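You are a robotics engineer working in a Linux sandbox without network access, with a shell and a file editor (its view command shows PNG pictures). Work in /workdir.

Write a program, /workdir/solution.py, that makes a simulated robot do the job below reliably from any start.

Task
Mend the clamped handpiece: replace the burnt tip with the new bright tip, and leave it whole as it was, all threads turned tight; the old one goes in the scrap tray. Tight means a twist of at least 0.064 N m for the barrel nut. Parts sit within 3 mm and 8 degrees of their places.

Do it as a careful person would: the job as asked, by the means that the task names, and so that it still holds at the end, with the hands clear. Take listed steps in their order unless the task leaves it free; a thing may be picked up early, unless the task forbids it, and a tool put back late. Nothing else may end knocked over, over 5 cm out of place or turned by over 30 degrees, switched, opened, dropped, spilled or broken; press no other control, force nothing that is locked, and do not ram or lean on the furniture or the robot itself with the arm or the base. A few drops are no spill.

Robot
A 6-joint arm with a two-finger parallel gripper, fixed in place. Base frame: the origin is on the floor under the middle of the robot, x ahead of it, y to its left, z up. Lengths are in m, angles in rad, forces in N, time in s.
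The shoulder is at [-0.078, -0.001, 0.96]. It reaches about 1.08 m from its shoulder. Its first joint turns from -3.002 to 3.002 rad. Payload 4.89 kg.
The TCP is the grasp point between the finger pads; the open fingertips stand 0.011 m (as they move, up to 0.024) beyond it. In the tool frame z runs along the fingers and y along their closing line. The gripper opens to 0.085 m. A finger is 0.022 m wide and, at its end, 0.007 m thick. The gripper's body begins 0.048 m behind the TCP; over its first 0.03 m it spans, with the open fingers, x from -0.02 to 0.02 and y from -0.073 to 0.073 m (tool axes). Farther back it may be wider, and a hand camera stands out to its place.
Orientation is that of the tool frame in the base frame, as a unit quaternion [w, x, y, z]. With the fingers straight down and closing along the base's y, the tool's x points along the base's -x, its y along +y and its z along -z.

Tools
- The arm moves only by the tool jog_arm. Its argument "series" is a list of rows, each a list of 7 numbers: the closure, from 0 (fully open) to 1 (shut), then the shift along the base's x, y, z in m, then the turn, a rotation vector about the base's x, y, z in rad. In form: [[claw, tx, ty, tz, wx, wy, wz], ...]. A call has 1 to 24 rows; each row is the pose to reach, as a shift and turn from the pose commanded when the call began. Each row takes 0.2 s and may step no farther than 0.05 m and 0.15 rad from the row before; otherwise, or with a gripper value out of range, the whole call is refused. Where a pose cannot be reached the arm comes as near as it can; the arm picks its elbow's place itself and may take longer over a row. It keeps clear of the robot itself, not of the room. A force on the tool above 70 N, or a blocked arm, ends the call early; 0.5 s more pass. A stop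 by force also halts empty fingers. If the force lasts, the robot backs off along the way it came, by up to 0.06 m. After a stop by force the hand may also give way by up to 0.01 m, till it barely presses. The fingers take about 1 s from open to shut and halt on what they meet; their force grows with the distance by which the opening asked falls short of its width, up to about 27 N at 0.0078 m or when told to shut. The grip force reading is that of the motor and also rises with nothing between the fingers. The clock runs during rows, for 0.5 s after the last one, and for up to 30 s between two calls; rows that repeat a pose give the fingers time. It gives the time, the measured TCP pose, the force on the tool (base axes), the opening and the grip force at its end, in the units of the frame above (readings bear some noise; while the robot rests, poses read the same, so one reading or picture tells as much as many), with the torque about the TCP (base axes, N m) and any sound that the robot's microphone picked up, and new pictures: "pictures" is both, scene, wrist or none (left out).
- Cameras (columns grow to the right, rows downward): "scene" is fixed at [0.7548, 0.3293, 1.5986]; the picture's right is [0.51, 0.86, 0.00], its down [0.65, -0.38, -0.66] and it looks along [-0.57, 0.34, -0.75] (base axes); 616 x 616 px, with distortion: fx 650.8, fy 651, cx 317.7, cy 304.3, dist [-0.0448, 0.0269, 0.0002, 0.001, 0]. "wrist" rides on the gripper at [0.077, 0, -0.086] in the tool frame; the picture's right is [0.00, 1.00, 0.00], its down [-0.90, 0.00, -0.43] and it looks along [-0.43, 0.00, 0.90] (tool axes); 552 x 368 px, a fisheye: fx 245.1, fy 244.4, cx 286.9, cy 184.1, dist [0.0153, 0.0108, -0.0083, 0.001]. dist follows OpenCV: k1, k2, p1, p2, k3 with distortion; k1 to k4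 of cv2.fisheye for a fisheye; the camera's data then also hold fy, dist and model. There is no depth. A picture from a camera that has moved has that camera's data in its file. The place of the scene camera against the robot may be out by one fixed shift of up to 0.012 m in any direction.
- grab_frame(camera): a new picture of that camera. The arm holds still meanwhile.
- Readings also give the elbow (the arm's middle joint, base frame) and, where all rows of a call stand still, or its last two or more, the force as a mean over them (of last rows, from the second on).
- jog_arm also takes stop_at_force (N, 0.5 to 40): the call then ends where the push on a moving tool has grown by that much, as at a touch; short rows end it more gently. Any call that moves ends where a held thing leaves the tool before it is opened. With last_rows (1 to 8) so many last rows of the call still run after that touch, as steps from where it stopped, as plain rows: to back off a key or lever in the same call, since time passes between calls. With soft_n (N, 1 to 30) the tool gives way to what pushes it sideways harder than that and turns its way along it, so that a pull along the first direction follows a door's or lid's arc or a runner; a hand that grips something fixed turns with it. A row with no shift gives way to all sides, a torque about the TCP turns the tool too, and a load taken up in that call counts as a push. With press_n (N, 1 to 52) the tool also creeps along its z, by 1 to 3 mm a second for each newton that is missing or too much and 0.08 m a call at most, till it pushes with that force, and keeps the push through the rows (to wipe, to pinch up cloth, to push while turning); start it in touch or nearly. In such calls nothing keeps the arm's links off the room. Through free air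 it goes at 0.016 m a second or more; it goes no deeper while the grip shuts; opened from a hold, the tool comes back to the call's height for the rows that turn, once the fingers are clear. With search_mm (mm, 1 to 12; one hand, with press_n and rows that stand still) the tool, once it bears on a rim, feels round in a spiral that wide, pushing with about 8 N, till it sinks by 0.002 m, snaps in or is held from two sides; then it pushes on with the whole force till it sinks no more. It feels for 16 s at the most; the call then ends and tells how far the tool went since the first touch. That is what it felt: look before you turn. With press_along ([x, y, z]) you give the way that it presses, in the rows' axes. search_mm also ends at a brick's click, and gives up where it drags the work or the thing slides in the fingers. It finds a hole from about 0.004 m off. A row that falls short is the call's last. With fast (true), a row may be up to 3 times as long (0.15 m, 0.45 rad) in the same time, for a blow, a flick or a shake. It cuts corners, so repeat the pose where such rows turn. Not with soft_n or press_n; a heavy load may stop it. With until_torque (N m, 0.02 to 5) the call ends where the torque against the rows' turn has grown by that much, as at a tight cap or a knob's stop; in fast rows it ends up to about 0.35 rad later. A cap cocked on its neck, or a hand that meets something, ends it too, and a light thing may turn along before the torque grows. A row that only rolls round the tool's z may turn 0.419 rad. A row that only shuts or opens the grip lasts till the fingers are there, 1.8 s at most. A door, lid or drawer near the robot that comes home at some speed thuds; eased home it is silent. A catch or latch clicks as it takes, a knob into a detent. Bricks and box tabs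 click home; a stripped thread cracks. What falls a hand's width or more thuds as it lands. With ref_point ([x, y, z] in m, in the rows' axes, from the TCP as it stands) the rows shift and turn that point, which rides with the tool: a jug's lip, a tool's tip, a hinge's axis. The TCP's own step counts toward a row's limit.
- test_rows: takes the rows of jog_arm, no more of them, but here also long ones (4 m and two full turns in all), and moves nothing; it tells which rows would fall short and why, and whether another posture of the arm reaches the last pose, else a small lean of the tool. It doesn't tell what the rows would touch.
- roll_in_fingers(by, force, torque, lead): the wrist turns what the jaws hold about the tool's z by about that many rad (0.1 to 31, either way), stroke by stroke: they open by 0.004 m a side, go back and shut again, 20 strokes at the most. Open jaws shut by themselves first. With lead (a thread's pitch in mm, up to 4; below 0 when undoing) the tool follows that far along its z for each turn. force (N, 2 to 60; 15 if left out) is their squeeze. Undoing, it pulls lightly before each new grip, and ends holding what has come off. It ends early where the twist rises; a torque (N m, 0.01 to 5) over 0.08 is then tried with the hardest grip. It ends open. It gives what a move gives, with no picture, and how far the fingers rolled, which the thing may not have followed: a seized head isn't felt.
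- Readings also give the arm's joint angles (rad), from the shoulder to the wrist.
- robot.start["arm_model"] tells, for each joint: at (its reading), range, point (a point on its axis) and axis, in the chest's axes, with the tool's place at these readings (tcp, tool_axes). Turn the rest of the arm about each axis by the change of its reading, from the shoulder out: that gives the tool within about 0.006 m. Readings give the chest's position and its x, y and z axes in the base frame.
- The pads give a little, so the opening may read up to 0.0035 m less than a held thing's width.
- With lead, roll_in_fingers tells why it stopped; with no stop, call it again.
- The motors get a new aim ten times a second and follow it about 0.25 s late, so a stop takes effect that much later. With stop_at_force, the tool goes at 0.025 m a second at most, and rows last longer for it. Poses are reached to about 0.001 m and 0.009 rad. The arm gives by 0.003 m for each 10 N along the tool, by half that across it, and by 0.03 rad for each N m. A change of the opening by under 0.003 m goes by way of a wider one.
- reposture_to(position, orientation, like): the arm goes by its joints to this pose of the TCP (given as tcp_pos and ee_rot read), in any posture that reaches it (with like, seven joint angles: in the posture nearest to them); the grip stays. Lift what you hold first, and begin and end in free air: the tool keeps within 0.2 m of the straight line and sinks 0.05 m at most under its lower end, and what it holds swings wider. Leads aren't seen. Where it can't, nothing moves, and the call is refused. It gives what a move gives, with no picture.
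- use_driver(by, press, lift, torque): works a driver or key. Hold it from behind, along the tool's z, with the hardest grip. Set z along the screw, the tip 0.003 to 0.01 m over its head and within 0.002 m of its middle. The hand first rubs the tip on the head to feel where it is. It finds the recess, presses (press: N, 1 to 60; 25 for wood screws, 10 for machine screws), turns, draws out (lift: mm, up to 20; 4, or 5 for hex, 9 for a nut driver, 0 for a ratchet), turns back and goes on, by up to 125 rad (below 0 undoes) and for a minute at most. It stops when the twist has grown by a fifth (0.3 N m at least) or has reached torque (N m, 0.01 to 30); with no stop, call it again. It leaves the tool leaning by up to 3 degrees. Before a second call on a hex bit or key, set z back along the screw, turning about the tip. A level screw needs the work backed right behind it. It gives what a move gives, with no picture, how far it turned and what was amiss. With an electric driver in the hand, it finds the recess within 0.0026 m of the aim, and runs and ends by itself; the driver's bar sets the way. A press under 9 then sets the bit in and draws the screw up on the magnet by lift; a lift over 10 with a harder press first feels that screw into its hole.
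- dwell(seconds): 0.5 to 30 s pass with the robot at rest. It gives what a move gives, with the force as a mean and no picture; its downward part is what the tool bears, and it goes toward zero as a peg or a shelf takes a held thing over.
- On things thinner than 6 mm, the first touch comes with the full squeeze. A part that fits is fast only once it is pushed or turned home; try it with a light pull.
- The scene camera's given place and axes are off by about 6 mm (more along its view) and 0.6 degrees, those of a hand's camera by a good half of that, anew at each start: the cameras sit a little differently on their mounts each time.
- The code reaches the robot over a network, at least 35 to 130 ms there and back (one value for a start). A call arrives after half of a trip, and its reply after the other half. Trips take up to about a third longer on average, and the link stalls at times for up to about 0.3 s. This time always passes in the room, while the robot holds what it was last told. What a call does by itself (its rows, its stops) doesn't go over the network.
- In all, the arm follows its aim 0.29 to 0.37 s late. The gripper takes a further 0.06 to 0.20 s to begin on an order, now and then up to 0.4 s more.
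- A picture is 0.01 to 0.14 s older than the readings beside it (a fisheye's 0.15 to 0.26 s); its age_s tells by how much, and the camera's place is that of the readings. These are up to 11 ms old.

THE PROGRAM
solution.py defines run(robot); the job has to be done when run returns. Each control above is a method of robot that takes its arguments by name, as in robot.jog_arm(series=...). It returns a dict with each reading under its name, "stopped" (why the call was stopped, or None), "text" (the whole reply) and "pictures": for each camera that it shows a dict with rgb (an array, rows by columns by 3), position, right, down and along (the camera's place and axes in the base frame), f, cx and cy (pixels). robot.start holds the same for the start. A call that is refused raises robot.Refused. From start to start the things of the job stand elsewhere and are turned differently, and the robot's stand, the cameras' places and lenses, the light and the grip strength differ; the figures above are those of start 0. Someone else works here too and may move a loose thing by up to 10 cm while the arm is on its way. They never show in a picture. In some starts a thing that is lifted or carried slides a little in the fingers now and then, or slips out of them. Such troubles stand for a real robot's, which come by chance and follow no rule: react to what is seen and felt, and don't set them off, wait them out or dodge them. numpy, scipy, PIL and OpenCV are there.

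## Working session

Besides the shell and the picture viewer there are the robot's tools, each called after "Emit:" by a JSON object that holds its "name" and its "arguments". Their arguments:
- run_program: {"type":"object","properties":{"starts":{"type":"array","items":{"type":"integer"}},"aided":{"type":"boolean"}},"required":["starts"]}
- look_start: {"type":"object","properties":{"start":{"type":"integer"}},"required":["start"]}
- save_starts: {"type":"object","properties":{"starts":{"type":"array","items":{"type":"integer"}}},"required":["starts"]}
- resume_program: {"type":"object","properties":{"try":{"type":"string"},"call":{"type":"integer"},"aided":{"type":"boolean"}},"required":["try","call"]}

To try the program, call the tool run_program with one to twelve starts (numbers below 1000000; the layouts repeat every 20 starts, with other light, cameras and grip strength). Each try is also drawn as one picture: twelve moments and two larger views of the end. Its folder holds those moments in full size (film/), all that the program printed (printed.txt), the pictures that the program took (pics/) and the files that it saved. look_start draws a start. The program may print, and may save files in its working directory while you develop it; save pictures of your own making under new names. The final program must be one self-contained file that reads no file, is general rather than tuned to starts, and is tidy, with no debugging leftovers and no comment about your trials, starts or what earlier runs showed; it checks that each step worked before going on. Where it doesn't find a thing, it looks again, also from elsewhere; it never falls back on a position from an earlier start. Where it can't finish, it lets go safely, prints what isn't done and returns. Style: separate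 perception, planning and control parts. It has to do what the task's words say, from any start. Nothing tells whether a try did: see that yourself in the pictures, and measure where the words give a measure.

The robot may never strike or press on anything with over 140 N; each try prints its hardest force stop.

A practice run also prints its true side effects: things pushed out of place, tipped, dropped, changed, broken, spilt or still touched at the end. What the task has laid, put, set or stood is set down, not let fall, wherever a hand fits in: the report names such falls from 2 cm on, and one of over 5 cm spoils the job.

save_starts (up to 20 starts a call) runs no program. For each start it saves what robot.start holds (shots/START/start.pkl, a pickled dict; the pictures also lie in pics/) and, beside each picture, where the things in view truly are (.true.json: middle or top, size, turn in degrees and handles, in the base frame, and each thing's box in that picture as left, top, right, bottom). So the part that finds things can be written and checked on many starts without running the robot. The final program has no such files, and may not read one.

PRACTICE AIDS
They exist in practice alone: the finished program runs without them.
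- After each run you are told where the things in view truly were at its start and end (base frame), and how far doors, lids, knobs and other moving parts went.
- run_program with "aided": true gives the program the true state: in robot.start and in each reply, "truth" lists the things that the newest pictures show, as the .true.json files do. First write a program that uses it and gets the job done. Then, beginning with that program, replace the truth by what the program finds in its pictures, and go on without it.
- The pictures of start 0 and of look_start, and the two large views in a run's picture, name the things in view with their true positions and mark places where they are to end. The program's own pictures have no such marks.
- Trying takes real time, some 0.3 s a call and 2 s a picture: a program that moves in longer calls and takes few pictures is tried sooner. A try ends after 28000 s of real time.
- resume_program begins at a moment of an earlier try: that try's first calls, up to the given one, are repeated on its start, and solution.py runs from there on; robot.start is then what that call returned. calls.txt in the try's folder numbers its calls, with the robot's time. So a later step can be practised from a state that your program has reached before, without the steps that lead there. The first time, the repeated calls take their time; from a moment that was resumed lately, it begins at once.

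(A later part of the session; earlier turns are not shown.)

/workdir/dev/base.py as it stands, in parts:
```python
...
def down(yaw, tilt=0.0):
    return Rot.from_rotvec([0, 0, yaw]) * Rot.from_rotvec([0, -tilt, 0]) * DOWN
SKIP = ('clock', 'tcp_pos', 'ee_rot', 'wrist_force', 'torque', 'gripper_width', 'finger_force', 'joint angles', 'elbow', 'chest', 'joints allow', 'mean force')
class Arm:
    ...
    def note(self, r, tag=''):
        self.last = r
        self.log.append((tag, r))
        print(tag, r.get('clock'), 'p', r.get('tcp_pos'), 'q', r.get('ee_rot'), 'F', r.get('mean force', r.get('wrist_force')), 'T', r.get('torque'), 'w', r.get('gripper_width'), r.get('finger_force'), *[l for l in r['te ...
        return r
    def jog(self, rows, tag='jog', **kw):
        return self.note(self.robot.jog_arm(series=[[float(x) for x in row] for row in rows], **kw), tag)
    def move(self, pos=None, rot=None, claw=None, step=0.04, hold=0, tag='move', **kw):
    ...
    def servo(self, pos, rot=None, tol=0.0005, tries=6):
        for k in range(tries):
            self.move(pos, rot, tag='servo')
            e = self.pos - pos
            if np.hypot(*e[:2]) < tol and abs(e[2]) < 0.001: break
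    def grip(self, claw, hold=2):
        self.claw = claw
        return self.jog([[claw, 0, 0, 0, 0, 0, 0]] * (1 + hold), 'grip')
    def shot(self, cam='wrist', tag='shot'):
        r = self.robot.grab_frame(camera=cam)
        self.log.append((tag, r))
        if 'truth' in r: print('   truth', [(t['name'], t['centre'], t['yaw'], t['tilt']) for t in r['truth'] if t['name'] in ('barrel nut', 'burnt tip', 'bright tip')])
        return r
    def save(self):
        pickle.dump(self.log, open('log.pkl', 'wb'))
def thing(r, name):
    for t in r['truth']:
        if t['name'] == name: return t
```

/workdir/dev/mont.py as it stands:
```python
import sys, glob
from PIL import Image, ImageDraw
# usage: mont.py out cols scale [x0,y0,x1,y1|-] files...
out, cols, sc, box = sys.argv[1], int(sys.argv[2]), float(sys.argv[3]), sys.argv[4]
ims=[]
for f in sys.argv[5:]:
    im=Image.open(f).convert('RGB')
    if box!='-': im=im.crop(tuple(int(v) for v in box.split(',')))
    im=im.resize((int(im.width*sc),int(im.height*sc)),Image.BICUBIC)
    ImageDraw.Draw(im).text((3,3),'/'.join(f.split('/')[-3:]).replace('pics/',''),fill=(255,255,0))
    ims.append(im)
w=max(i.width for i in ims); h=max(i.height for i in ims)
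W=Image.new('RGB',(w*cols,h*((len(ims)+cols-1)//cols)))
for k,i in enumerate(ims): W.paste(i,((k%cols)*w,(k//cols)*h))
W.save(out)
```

```bash
cd /workdir; cat runs/011*/printed.txt | cut -c1-330; cat runs/011*/calls.txt | tail -30 | tr '\n' ';'
```

```text
OFF (0.0025, 0)
   at [0.7222 0.19   0.9684]
{'press_n': 6, 'search_mm': 4} 320.7 p [0.7201, 0.1901, 0.9406] q [-0.003, 0.003, 1.0, -0.004] F [-0.73, -0.39, 3.45] T [0.01, -0.01, 0.0] w 0.0064 27.2 the tool went since the first touch: [-0.0022, 0.0001, -0.024] stopped in row 3: it sank and bears again, or is held from two sides; the commanded pose is now the measured one
dwell 321.8 p [0.7202, 0.1901, 0.9406] q [-0.003, 0.003, 1.0, -0.004] F [0.02, -0.19, 0.33] T [0.02, -0.01, 0.03] w 0.0064 26.7
   truth [('bright tip', [0.72, 0.19, 0.931], -86.0, 1), ('barrel nut', [0.656, 0.103, 0.787], -11.0, 0), ('burnt tip', [0.814, 0.177, 0.767], 3.0, 90)]
move 324.6 p [0.7214, 0.189, 0.9674] q [-0.003, 0.003, 1.0, -0.004] F [-0.1, 0.1, 0.1] T [0.0, 0.0, -0.01] w 0.0064 27.5
OFF (0, 0.0025)
   at [0.7198 0.1922 0.9675]
{'press_n': 6, 'search_mm': 4} 332.6 p [0.7202, 0.1901, 0.9407] q [-0.003, 0.003, 1.0, -0.004] F [-0.2, 0.04, 3.38] T [0.03, -0.01, 0.0] w 0.0064 27.2 the tool went since the first touch: [0.0007, -0.0023, -0.024] stopped in row 3: it sank and bears again, or is held from two sides; the commanded pose is now the measured one
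dwell 333.7 p [0.7202, 0.1901, 0.9407] q [-0.003, 0.003, 1.0, -0.004] F [0.12, 0.05, 0.24] T [0.0, -0.02, -0.05] w 0.0064 27.2
   truth [('bright tip', [0.72, 0.19, 0.931], -86.0, 1), ('barrel nut', [0.656, 0.103, 0.787], -11.0, 0), ('burnt tip', [0.814, 0.177, 0.767], 3.0, 90)]
move 336.5 p [0.72, 0.1905, 0.9682] q [-0.003, 0.003, 1.0, -0.004] F [0.3, -0.2, -1.0] T [0.02, 0.01, 0.01] w 0.0064 27.4
OFF (0.001, 0)
   at [0.7206 0.1897 0.967 ]
{'press_n': 4, 'soft_n': 1} 343.1 p [0.7203, 0.1901, 0.9407] q [-0.003, 0.004, 1.0, -0.003] F [-0.25, 0.17, 1.11] T [0.03, 0.02, 0.03] w 0.0064 27.3
dwell 344.2 p [0.7203, 0.1901, 0.9407] q [-0.003, 0.004, 1.0, -0.003] F [-0.19, -0.18, 4.57] T [0.04, 0.02, -0.03] w 0.0064 27.5
   truth [('bright tip', [0.72, 0.19, 0.931], -86.0, 1), ('barrel nut', [0.656, 0.103, 0.787], -11.0, 0), ('burnt tip', [0.814, 0.177, 0.767], 3.0, 90)]
move 347.1 p [0.7209, 0.1902, 0.9661] q [-0.004, 0.003, 1.0, -0.004] F [-0.3, 0.0, -0.4] T [0.01, 0.01, 0.01] w 0.0064 27.0
OFF (0, 0)
   at [0.7209 0.19   0.9668]
{'press_n': 4} 359.2 p [0.7207, 0.19, 0.9525] q [-0.004, 0.003, 1.0, -0.003] F [-2.09, 1.69, 0.84] T [0.03, 0.05, 0.02] w 0.0064 27.0
dwell 360.3 p [0.7207, 0.19, 0.9524] q [-0.004, 0.003, 1.0, -0.003] F [-2.11, 2.35, 0.87] T [0.07, 0.07, 0.0] w 0.0064 27.5
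   truth [('bright tip', [0.72, 0.19, 0.943], -86.0, 1), ('barrel nut', [0.656, 0.103, 0.787], -11.0, 0), ('burnt tip', [0.814, 0.177, 0.767], 3.0, 90)]
move 362.4 p [0.7198, 0.1889, 0.968] q [-0.003, 0.003, 1.0, -0.004] F [-0.1, 0.0, -0.4] T [0.03, 0.03, 0.02] w 0.0064 27.7
93 313.5 s jog_arm;94 314.4 s jog_arm;95 320.7 s jog_arm;96 321.8 s dwell;97 321.9 s grab_frame;98 324.6 s jog_arm;99 325.6 s jog_arm;100 326.5 s jog_arm;101 332.6 s jog_arm;102 333.7 s dwell;103 333.8 s grab_frame;104 336.5 s jog_arm;105 337.5 s jog_arm;106 338.4 s jog_arm;107 343.1 s jog_arm;108 344.2 s dwell;109 344.3 s grab_frame;110 347.1 s jog_arm;111 348.0 s jog_arm;112 348.9 s jog_arm;113 349.9 s jog_arm;114 350.8 s jog_arm;115 351.7 s jog_arm;116 352.6 s jog_arm;117 353.6 s jog_arm;118 354.5 s jog_arm;119 359.2 s jog_arm;120 360.3 s dwell;121 360.4 s grab_frame;122 362.4 s jog_arm;
```

```bash
cd /workdir; cat dev/base.py > solution.py; cat >> solution.py <<'EOF'

def run(robot):
    a = Arm(robot, 1)
    x, y = .7202, .1901
    still = [[1,0,0,0,0,0,0]]
    a.grip(0.65); a.shot()
    a.move([x, y, 1.02], down(0), step=0.02, hold=2); a.shot()
    sx, sy = 0.6557, 0.103
    a.move([sx, sy, 1.02], down(0), claw=0.5)
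    a.move([sx, sy, 0.86], down(0))
    a.servo([sx, sy, 0.7875], down(0))
    a.grip(1.0); a.shot()
    a.move([sx, sy, 1.01], down(0))
    a.move([x, y, 1.01], down(0))
    a.servo([x, y, 0.985], down(0)); a.shot()
    a.move([x, y, 0.965], down(0), step=0.003, stop_at_force=3)
    a.jog(still*3, 'search', press_n=5, search_mm=3); a.shot()
    a.note(robot.dwell(seconds=0.5), 'dwell')
    for k in range(3):
        r = a.note(robot.roll_in_fingers(by=31, force=20, torque=0.1, lead=0.75), 'roll')
        a.shot()
        if r['stopped']: break
    a.move(a.pos + [0, 0, 0.08], claw=0.5, step=0.02, hold=2); a.shot()
    a.save()
EOF
```

```text
(no output)
```

Emit:
{"name": "resume_program", "arguments": {"try": "runs/011_start2", "call": 95, "aided": true}}

```text
start 2: the program ran to its end; ended at 513 s after 33 calls; force stops 0; side effects: none; picture: runs/012_start2/film.png
truly, at the start (base frame, m): bright tip middle [0.734, 0.037, 0.79], turned 0.0 degrees; barrel nut middle [0.72, 0.19, 0.913], turned 0.0 degrees; burnt tip middle [0.72, 0.19, 0.931], turned 0.0 degrees; scrap top [0.804, 0.176, 0.764], turned -100.0 degrees
truly, at the end (base frame, m): bright tip middle [0.72, 0.19, 0.931], turned -86.0 degrees; barrel nut middle [0.72, 0.19, 0.913], turned -8.0 degrees; burnt tip middle [0.814, 0.177, 0.767], turned 3.0 degrees; scrap top [0.804, 0.176, 0.764], turned -100.0 degrees; charger plug middle [0.7, 0.345, 0.802], turned 180.0 degrees; scrap tray middle [0.804, 0.176, 0.769], turned -100.0 degrees; tip rack middle [0.711, 0.037, 0.77], turned 0.0 degrees; dead board middle [0.83, 0.32, 0.761], turned -174.0 degrees; donor board middle [0.9, 0.32, 0.761], turned -177.0 degrees; charger cord middle [0.833, 0.454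, 0.78]; white usb-a plug middle [0.938, 0.401, 0.764], turned 153.0 degrees; phone cell middle [1.01, 0.31, 0.763], turned 176.0 degrees; cleaning rag middle [0.974, 0.452, 0.764]
0.0181 28.2
servo 340.8 p [0.7204, 0.1895, 0.9835] q [0.0, 0.003, 1.0, 0.001] F [0.4, 0.4, -0.3] T [-0.02, 0.02, 0.02] w 0.0181 27.6
servo 341.7 p [0.7205, 0.1909, 0.9853] q [0.0, -0.002, 1.0, 0.001] F [0.3, -0.3, -0.5] T [0.02, 0.02, -0.03] w 0.0181 27.9
servo 342.9 p [0.7203, 0.1891, 0.9847] q [-0.003, 0.002, 1.0, -0.002] F [-0.4, -0.4, -0.3] T [-0.02, 0.02, 0.02] w 0.0181 28.2
   truth [('bright tip', [0.72, 0.19, 0.931], -86.0, 0), ('barrel nut', [0.72, 0.189, 0.983], -11.0, 1), ('burnt tip', [0.814, 0.177, 0.767], 3.0, 90)]
move 345.2 p [0.7203, 0.1903, 0.9643] q [0.001, -0.002, 1.0, 0.002] F [-0.8, 0.4, 0.2] T [0.06, 0.0, 0.01] w 0.0181 27.6
search 353.6 p [0.7201, 0.1897, 0.9178] q [0.005, -0.002, 1.0, 0.003] F [-0.52, -0.41, 1.72] T [0.0, 0.0, -0.01] w 0.0177 28.0 the tool went since the first touch: [-0.0002, -0.0001, 0.0] stopped in row 3: it sank and bears again, or is held from two sides; the commanded pose is now the measured one
   truth [('bright tip', [0.72, 0.19, 0.931], -86.0, 0), ('barrel nut', [0.72, 0.19, 0.917], -9.0, 0), ('burnt tip', [0.814, 0.177, 0.767], 3.0, 90)]
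dwell 354.8 p [0.7201, 0.1897, 0.9178] q [0.005, -0.002, 1.0, 0.003] F [0.26, 0.2, -0.16] T [0.01, 0.0, -0.01] w 0.0177 27.7
roll 417.2 p [0.7196, 0.1901, 0.9158] q [0.003, 0.966, 0.259, 0.004] F [-0.02, 0.23, -0.24] T [-0.01, -0.03, -0.02] w 0.027 0.1 fingers rolled: 18.326 strokes: 7
   truth [('bright tip', [0.72, 0.19, 0.931], -86.0, 0), ('barrel nut', [0.72, 0.19, 0.915], 29.0, 0), ('burnt tip', [0.814, 0.177, 0.767], 3.0, 90)]
roll 478.0 p [0.7194, 0.19, 0.9136] q [0.007, 0.967, 0.255, 0.004] F [-0.09, -0.16, -0.03] T [-0.01, 0.01, 0.01] w 0.0264 0.1 fingers rolled: 15.708 strokes: 6
   truth [('bright tip', [0.72, 0.19, 0.931], -86.0, 0), ('barrel nut', [0.72, 0.19, 0.913], -150.0, 0), ('burnt tip', [0.814, 0.177, 0.767], 3.0, 90)]
roll 511.2 p [0.7199, 0.1901, 0.9136] q [0.007, 0.079, 0.997, -0.005] F [-0.02, 0.01, -0.1] T [0.03, 0.03, 0.02] w 0.0264 0.1 fingers rolled: 3.543 strokes: 4 stopped: the twist at the wrist rose to the torque asked for
   truth [('bright tip', [0.72, 0.19, 0.931], -86.0, 0), ('barrel nut', [0.72, 0.19, 0.913], -8.0, 0), ('burnt tip', [0.814, 0.177, 0.767], 3.0, 90)]
move 513.3 p [0.7193, 0.19, 0.9925] q [0.007, 0.079, 0.997, -0.005] F [0.23, -0.12, 0.26] T [0.04, 0.01, 0.01] w 0.0422 0.0
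   truth [('bright tip', [0.72, 0.19, 0.931], -86.0, 0), ('barrel nut', [0.72, 0.19, 0.913], -8.0, 0), ('burnt tip', [0.814, 0.177, 0.767], 3.0, 90)]
```

```bash
cd /workdir; cat runs/012*/printed.txt | cut -c1-360; cat runs/012*/calls.txt | tail -30 | tr '\n' ';'; python3 dev/mont.py /tmp/b.png 4 2.3 220,100,360,330 runs/012*/pics/*_wrist.png
```

```text
grip 322.8 p [0.7203, 0.1903, 0.9406] q [-0.003, 0.003, 1.0, -0.003] F [0.0, -0.09, 0.1] T [-0.03, -0.03, 0.03] w 0.03 0.0
   truth [('bright tip', [0.72, 0.19, 0.931], -86.0, 0), ('barrel nut', [0.656, 0.103, 0.787], -11.0, 0), ('burnt tip', [0.814, 0.177, 0.767], 3.0, 90)]
move 324.9 p [0.721, 0.1911, 1.0196] q [0.001, -0.001, 1.0, -0.001] F [-0.06, 0.2, 0.55] T [0.01, -0.01, 0.01] w 0.03 0.1
   truth [('bright tip', [0.72, 0.19, 0.931], -86.0, 0), ('barrel nut', [0.656, 0.103, 0.787], -11.0, 0), ('burnt tip', [0.814, 0.177, 0.767], 3.0, 90)]
move 326.3 p [0.6572, 0.1023, 1.0193] q [0.002, -0.001, 1.0, 0.001] F [-0.1, 0.4, -0.5] T [0.01, 0.02, -0.04] w 0.0428 0.1
move 327.8 p [0.6545, 0.1016, 0.8613] q [-0.004, 0.003, 1.0, -0.001] F [0.1, 0.2, 0.2] T [0.02, 0.02, 0.01] w 0.0428 0.1
servo 329.0 p [0.6521, 0.1018, 0.7891] q [0.001, -0.002, 1.0, -0.001] F [0.2, -0.8, 0.4] T [0.02, -0.01, 0.03] w 0.0428 0.1
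servo 329.9 p [0.6559, 0.104, 0.7871] q [-0.002, 0.003, 1.0, 0.003] F [-0.1, 0.1, 0.1] T [0.0, 0.0, -0.01] w 0.0428 0.1
servo 330.8 p [0.6567, 0.1034, 0.7868] q [0.002, -0.002, 1.0, -0.001] F [0.4, 1.2, 0.2] T [-0.02, -0.01, -0.01] w 0.0428 0.1
servo 331.8 p [0.6559, 0.1028, 0.788] q [0.002, -0.002, 1.0, -0.001] F [-0.2, 0.9, 0.4] T [0.0, -0.02, 0.01] w 0.0428 0.0
grip 333.7 p [0.6559, 0.1028, 0.7879] q [0.002, -0.002, 1.0, -0.001] F [0.06, 0.1, 0.12] T [-0.03, -0.01, 0.0] w 0.0181 27.8
   truth [('barrel nut', [0.656, 0.103, 0.787], -11.0, 0), ('burnt tip', [0.814, 0.177, 0.767], 3.0, 90)]
move 335.8 p [0.6563, 0.1033, 1.0053] q [-0.003, 0.003, 1.0, 0.0] F [-0.4, -1.2, -0.1] T [0.03, 0.01, -0.03] w 0.0181 28.0
move 337.1 p [0.7184, 0.1924, 1.0107] q [-0.001, -0.002, 1.0, 0.001] F [0.2, -1.0, -0.4] T [0.0, 0.0, 0.0] w 0.0181 27.6
servo 338.0 p [0.7209, 0.1899, 0.9876] q [0.003, 0.003, 1.0, -0.003] F [-0.2, 0.0, 0.6] T [-0.03, 0.0, -0.03] w 0.0181 27.9
servo 338.9 p [0.7205, 0.1896, 0.9856] q [0.0, -0.002, 1.0, 0.001] F [-0.3, -0.9, -0.6] T [-0.01, 0.01, -0.01] w 0.0181 28.1
servo 339.9 p [0.7205, 0.1896, 0.9857] q [0.0, -0.002, 1.0, 0.001] F [0.2, -0.1, -1.2] T [0.03, 0.01, 0.01] w 0.0181 28.2
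servo 340.8 p [0.7204, 0.1895, 0.9835] q [0.0, 0.003, 1.0, 0.001] F [0.4, 0.4, -0.3] T [-0.02, 0.02, 0.02] w 0.0181 27.6
servo 341.7 p [0.7205, 0.1909, 0.9853] q [0.0, -0.002, 1.0, 0.001] F [0.3, -0.3, -0.5] T [0.02, 0.02, -0.03] w 0.0181 27.9
servo 342.9 p [0.7203, 0.1891, 0.9847] q [-0.003, 0.002, 1.0, -0.002] F [-0.4, -0.4, -0.3] T [-0.02, 0.02, 0.02] w 0.0181 28.2
   truth [('bright tip', [0.72, 0.19, 0.931], -86.0, 0), ('barrel nut', [0.72, 0.189, 0.983], -11.0, 1), ('burnt tip', [0.814, 0.177, 0.767], 3.0, 90)]
move 345.2 p [0.7203, 0.1903, 0.9643] q [0.001, -0.002, 1.0, 0.002] F [-0.8, 0.4, 0.2] T [0.06, 0.0, 0.01] w 0.0181 27.6
search 353.6 p [0.7201, 0.1897, 0.9178] q [0.005, -0.002, 1.0, 0.003] F [-0.52, -0.41, 1.72] T [0.0, 0.0, -0.01] w 0.0177 28.0 the tool went since the first touch: [-0.0002, -0.0001, 0.0] stopped in row 3: it sank and bears again, or is held from two sides; the commanded pose is now the measured one
   truth [('bright tip', [0.72, 0.19, 0.931], -86.0, 0), ('barrel nut', [0.72, 0.19, 0.917], -9.0, 0), ('burnt tip', [0.814, 0.177, 0.767], 3.0, 90)]
dwell 354.8 p [0.7201, 0.1897, 0.9178] q [0.005, -0.002, 1.0, 0.003] F [0.26, 0.2, -0.16] T [0.01, 0.0, -0.01] w 0.0177 27.7
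roll 417.2 p [0.7196, 0.1901, 0.9158] q [0.003, 0.966, 0.259, 0.004] F [-0.02, 0.23, -0.24] T [-0.01, -0.03, -0.02] w 0.027 0.1 fingers rolled: 18.326 strokes: 7
   truth [('bright tip', [0.72, 0.19, 0.931], -86.0, 0), ('barrel nut', [0.72, 0.19, 0.915], 29.0, 0), ('burnt tip', [0.814, 0.177, 0.767], 3.0, 90)]
roll 478.0 p [0.7194, 0.19, 0.9136] q [0.007, 0.967, 0.255, 0.004] F [-0.09, -0.16, -0.03] T [-0.01, 0.01, 0.01] w 0.0264 0.1 fingers rolled: 15.708 strokes: 6
   truth [('bright tip', [0.72, 0.19, 0.931], -86.0, 0), ('barrel nut', [0.72, 0.19, 0.913], -150.0, 0), ('burnt tip', [0.814, 0.177, 0.767], 3.0, 90)]
roll 511.2 p [0.7199, 0.1901, 0.9136] q [0.007, 0.079, 0.997, -0.005] F [-0.02, 0.01, -0.1] T [0.03, 0.03, 0.02] w 0.0264 0.1 fingers rolled: 3.543 strokes: 4 stopped: the twist at the wrist rose to the torque asked for
   truth [('bright tip', [0.72, 0.19, 0.931], -86.0, 0), ('barrel nut', [0.72, 0.19, 0.913], -8.0, 0), ('burnt tip', [0.814, 0.177, 0.767], 3.0, 90)]
move 513.3 p [0.7193, 0.19, 0.9925] q [0.007, 0.079, 0.997, -0.005] F [0.23, -0.12, 0.26] T [0.04, 0.01, 0.01] w 0.0422 0.0
   truth [('bright tip', [0.72, 0.19, 0.931], -86.0, 0), ('barrel nut', [0.72, 0.19, 0.913], -8.0, 0), ('burnt tip', [0.814, 0.177, 0.767], 3.0, 90)]
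99 325.0 s grab_frame;100 326.3 s jog_arm;101 327.8 s jog_arm;102 329.0 s jog_arm;103 329.9 s jog_arm;104 330.8 s jog_arm;105 331.8 s jog_arm;106 333.7 s jog_arm;107 333.8 s grab_frame;108 335.8 s jog_arm;109 337.1 s jog_arm;110 338.0 s jog_arm;111 338.9 s jog_arm;112 339.9 s jog_arm;113 340.8 s jog_arm;114 341.7 s jog_arm;115 342.9 s jog_arm;116 343.1 s grab_frame;117 345.2 s jog_arm;118 353.6 s jog_arm;119 353.7 s grab_frame;120 354.8 s dwell;121 417.2 s roll_in_fingers;122 417.4 s grab_frame;123 478.0 s roll_in_fingers;124 478.1 s grab_frame;125 511.2 s roll_in_fingers;126 511.3 s grab_frame;127 513.3 s jog_arm;128 513.4 s grab_frame;
```

View /tmp/b.png

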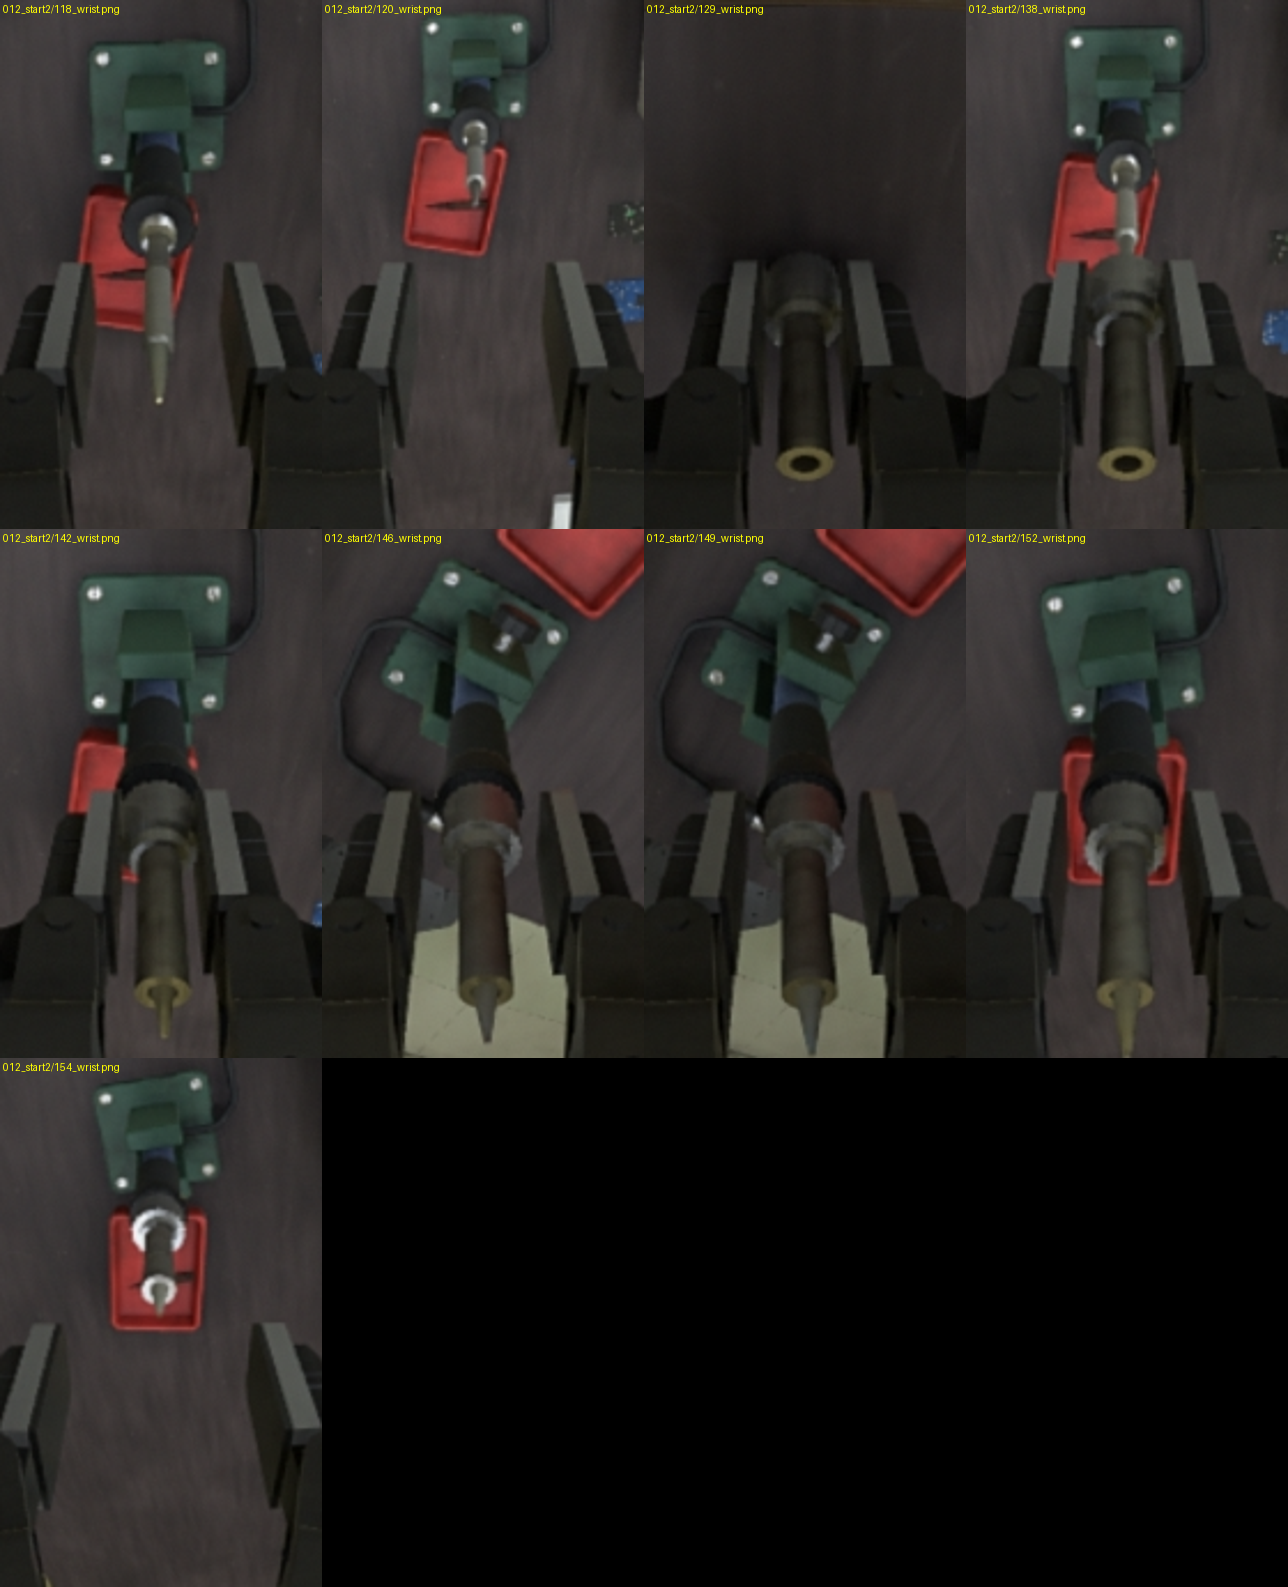

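```bash
cd /workdir; cat dev/base.py > solution.py; cat >> solution.py <<'EOF'

def run(robot):
    a = Arm(robot, 1)
    a.grip(1.0)
    a.note = lambda r, tag='': (setattr(a,'last',r), r)[1]
    def tq(n=6):
        return np.mean([robot.dwell(seconds=0.5)['torque'][2] for _ in range(n)])
    y0 = a.rot
    print('zero', tq())
    for k in range(26):
        d = 0.01 if k < 12 else 0.03
        r = a.jog([[1,0,0,0,0,0,-d]], pictures='wrist' if k%4==3 else 'none')
        print(k, 'turn', round((a.rot*y0.inv()).as_rotvec()[2],3), 'T', round(tq(),3), [t['yaw'] for t in r.get('truth',[]) if t['name']=='barrel nut'], *[l for l in r['text'].split('\n') if not l.startswith(SKIP)])
EOF
```

```text
(no output)
```

Emit:
{"name": "resume_program", "arguments": {"try": "runs/012_start2", "call": 125, "aided": true}}

```text
start 2: the program ran to its end; ended at 726 s after 189 calls; force stops 0; side effects: it nut is still touched; picture: runs/013_start2/film.png
truly, at the start (base frame, m): bright tip middle [0.734, 0.037, 0.79], turned 0.0 degrees; barrel nut middle [0.72, 0.19, 0.913], turned 0.0 degrees; burnt tip middle [0.72, 0.19, 0.931], turned 0.0 degrees; scrap top [0.804, 0.176, 0.764], turned -100.0 degrees
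truly, at the end (base frame, m): bright tip middle [0.72, 0.19, 0.931], turned -86.0 degrees; barrel nut middle [0.72, 0.19, 0.913], turned -11.0 degrees; burnt tip middle [0.814, 0.177, 0.767], turned 3.0 degrees; scrap top [0.804, 0.176, 0.764], turned -100.0 degrees; scrap tray middle [0.804, 0.176, 0.769], turned -100.0 degrees; charger plug middle [0.7, 0.345, 0.802], turned 180.0 degrees; tip rack middle [0.711, 0.037, 0.77], turned 0.0 degrees; dead board middle [0.83, 0.32, 0.761], turned -174.0 degrees; donor board middle [0.9, 0.32, 0.761], turned -177.0 degrees; charger cord middle [0.833, 0.454, 0.78]; white usb-a plug middle [0.938, 0.401, 0.764], turned 153.0 degrees; phone cell middle [1.01, 0.31, 0.763], turned 176.0 degrees; cleaning rag middle [0.974, 0.452, 0.764]; phone cell middle [1.08, 0.315, 0.763], turned 176.0 degrees; wire offcut middle [1.023, 0.456, 0.764], turned -180.0 degrees
grip 518.5 p [0.7204, 0.1899, 0.9152] q [-0.011, 0.088, 0.996, 0.004] F [0.0, -0.1, 0.06] T [-0.03, -0.03, 0.03] w 0.0172 27.8
zero 0.011666666666666667
0 turn -0.006 T 0.067 [-10.0]
1 turn -0.01 T 0.085 [-10.0]
2 turn -0.022 T 0.072 [-10.0]
3 turn -0.03 T 0.07 [-11.0]
4 turn -0.044 T 0.107 [-11.0]
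5 turn -0.048 T 0.097 [-11.0]
6 turn -0.056 T 0.082 [-11.0]
7 turn -0.064 T 0.097 [-11.0]
8 turn -0.072 T 0.138 [-11.0]
9 turn -0.085 T 0.138 [-11.0]
10 turn -0.101 T 0.123 [-11.0]
11 turn -0.107 T 0.153 [-11.0]
12 turn -0.137 T 0.18 [-11.0]
13 turn -0.169 T 0.155 [-11.0]
14 turn -0.198 T 0.143 [-11.0]
15 turn -0.233 T 0.125 [-11.0]
16 turn -0.261 T 0.14 [-11.0]
17 turn -0.29 T 0.095 [-11.0]
18 turn -0.315 T 0.102 [-11.0]
19 turn -0.352 T 0.092 [-11.0]
20 turn -0.383 T 0.07 [-11.0]
21 turn -0.412 T 0.063 [-11.0]
22 turn -0.441 T 0.033 [-11.0]
23 turn -0.471 T 0.015 [-11.0]
24 turn -0.501 T 0.022 [-11.0]
25 turn -0.532 T 0.002 [-11.0]
```

```bash
cd /workdir; cat runs/013*/printed.txt | cut -c1-160
```

```text
grip 518.5 p [0.7204, 0.1899, 0.9152] q [-0.011, 0.088, 0.996, 0.004] F [0.0, -0.1, 0.06] T [-0.03, -0.03, 0.03] w 0.0172 27.8
zero 0.011666666666666667
0 turn -0.006 T 0.067 [-10.0]
1 turn -0.01 T 0.085 [-10.0]
2 turn -0.022 T 0.072 [-10.0]
3 turn -0.03 T 0.07 [-11.0]
4 turn -0.044 T 0.107 [-11.0]
5 turn -0.048 T 0.097 [-11.0]
6 turn -0.056 T 0.082 [-11.0]
7 turn -0.064 T 0.097 [-11.0]
8 turn -0.072 T 0.138 [-11.0]
9 turn -0.085 T 0.138 [-11.0]
10 turn -0.101 T 0.123 [-11.0]
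11 turn -0.107 T 0.153 [-11.0]
12 turn -0.137 T 0.18 [-11.0]
13 turn -0.169 T 0.155 [-11.0]
14 turn -0.198 T 0.143 [-11.0]
15 turn -0.233 T 0.125 [-11.0]
16 turn -0.261 T 0.14 [-11.0]
17 turn -0.29 T 0.095 [-11.0]
18 turn -0.315 T 0.102 [-11.0]
19 turn -0.352 T 0.092 [-11.0]
20 turn -0.383 T 0.07 [-11.0]
21 turn -0.412 T 0.063 [-11.0]
22 turn -0.441 T 0.033 [-11.0]
23 turn -0.471 T 0.015 [-11.0]
24 turn -0.501 T 0.022 [-11.0]
25 turn -0.532 T 0.002 [-11.0]
```

```bash
cd /workdir; cat dev/base.py > solution.py; cat >> solution.py <<'EOF'

def run(robot):
    a = Arm(robot)
    a.note = lambda r, tag='': (setattr(a,'last',r), print(r['text']) if r['stopped'] or 'reach' in r['text'] else None, r)[2]
    n = thing(robot.start, 'barrel nut'); x, y = n['centre'][:2]
    b = np.array(thing(robot.start, 'bright tip')['centre'])
    az = np.arctan2(y, x - 0.06); out = np.array([np.cos(az), np.sin(az), 0])
    y0 = az + (np.radians(n['yaw']) - az + np.pi/4) % (np.pi/2) - np.pi/4
    data = []
    def look(tag, p, R):
        a.move(p, R, hold=2, step=0.045)
        r = robot.grab_frame(camera='wrist')
        data.append((tag, r['pictures']['wrist'], a.last['tcp_pos'], a.last['ee_rot'], r['truth']))
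    lean = Rot.from_rotvec(np.cross([0,0,1], -out) * 0.45)
    look('over', np.array([x, y, 1.10]), down(az))
    look('c0', [x, y, 1.0], down(y0))
    look('c1', [x, y, 1.0], down(y0+np.pi/2))
    look('t1', np.array([x, y, 1.02]) + 0.04*out, lean*down(y0+np.pi/2))
    a.move([x, y, 1.03], down(y0))
    look('t2', np.array([x, y, 1.02]) + 0.04*out, lean*down(y0-np.pi/2))
    look('c2', [x, y, 1.0], down(y0-np.pi/2))
    away = np.arctan2(*(np.array([x, y]) - b[:2])[::-1])      # camera on the side away from the handpiece
    away = az + (away - az + np.pi) % (2*np.pi) - np.pi
    look('r0', [b[0], b[1], 1.0], down(np.clip(away, az-2.0, az+2.0)))
    a.move([b[0], b[1], 1.0], down(np.clip(away-0.7, az-2.7, az+2.7)), claw=0.55)
    look('r1', [b[0], b[1], 0.86], a.rot)
    look('r2', [b[0], b[1], 0.86], down(np.clip(away+0.7, az-2.7, az+2.7)))
    a.move([b[0], b[1], 1.0])
    pickle.dump((robot.start, data), open('data.pkl', 'wb'))
EOF
```

```text
(no output)
```

Emit:
{"name": "save_starts", "arguments": {"starts": [20,21,22,23,24,25,26,27,28,29,30,31,32,33,34,35,36,37,38,39]}}

```text
shots/20: start.pkl, pics/000_scene.true.json, pics/000_wrist.true.json
shots/21: start.pkl, pics/000_scene.true.json, pics/000_wrist.true.json
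shots/22: start.pkl, pics/000_scene.true.json, pics/000_wrist.true.json
shots/23: start.pkl, pics/000_scene.true.json, pics/000_wrist.true.json
shots/24: start.pkl, pics/000_scene.true.json, pics/000_wrist.true.json
shots/25: start.pkl, pics/000_scene.true.json, pics/000_wrist.true.json
shots/26: start.pkl, pics/000_scene.true.json, pics/000_wrist.true.json
shots/27: start.pkl, pics/000_scene.true.json, pics/000_wrist.true.json
shots/28: start.pkl, pics/000_scene.true.json, pics/000_wrist.true.json
shots/29: start.pkl, pics/000_scene.true.json, pics/000_wrist.true.json
shots/30: start.pkl, pics/000_scene.true.json, pics/000_wrist.true.json
shots/31: start.pkl, pics/000_scene.true.json, pics/000_wrist.true.json
shots/32: start.pkl, pics/000_scene.true.json, pics/000_wrist.true.json
shots/33: start.pkl, pics/000_scene.true.json, pics/000_wrist.true.json
shots/34: start.pkl, pics/000_scene.true.json, pics/000_wrist.true.json
shots/35: start.pkl, pics/000_scene.true.json, pics/000_wrist.true.json
shots/36: start.pkl, pics/000_scene.true.json, pics/000_wrist.true.json
shots/37: start.pkl, pics/000_scene.true.json, pics/000_wrist.true.json
shots/38: start.pkl, pics/000_scene.true.json, pics/000_wrist.true.json
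shots/39: start.pkl, pics/000_scene.true.json, pics/000_wrist.true.json
```

Emit:
{"name": "save_starts", "arguments": {"starts": [40,41,42,43,44,45,46,47,48,49,50,51,52,53,54,55,56,57,58,59]}}

```text
shots/40: start.pkl, pics/000_scene.true.json, pics/000_wrist.true.json
shots/41: start.pkl, pics/000_scene.true.json, pics/000_wrist.true.json
shots/42: start.pkl, pics/000_scene.true.json, pics/000_wrist.true.json
shots/43: start.pkl, pics/000_scene.true.json, pics/000_wrist.true.json
shots/44: start.pkl, pics/000_scene.true.json, pics/000_wrist.true.json
shots/45: start.pkl, pics/000_scene.true.json, pics/000_wrist.true.json
shots/46: start.pkl, pics/000_scene.true.json, pics/000_wrist.true.json
shots/47: start.pkl, pics/000_scene.true.json, pics/000_wrist.true.json
shots/48: start.pkl, pics/000_scene.true.json, pics/000_wrist.true.json
shots/49: start.pkl, pics/000_scene.true.json, pics/000_wrist.true.json
shots/50: start.pkl, pics/000_scene.true.json, pics/000_wrist.true.json
shots/51: start.pkl, pics/000_scene.true.json, pics/000_wrist.true.json
shots/52: start.pkl, pics/000_scene.true.json, pics/000_wrist.true.json
shots/53: start.pkl, pics/000_scene.true.json, pics/000_wrist.true.json
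shots/54: start.pkl, pics/000_scene.true.json, pics/000_wrist.true.json
shots/55: start.pkl, pics/000_scene.true.json, pics/000_wrist.true.json
shots/56: start.pkl, pics/000_scene.true.json, pics/000_wrist.true.json
shots/57: start.pkl, pics/000_scene.true.json, pics/000_wrist.true.json
shots/58: start.pkl, pics/000_scene.true.json, pics/000_wrist.true.json
shots/59: start.pkl, pics/000_scene.true.json, pics/000_wrist.true.json
```

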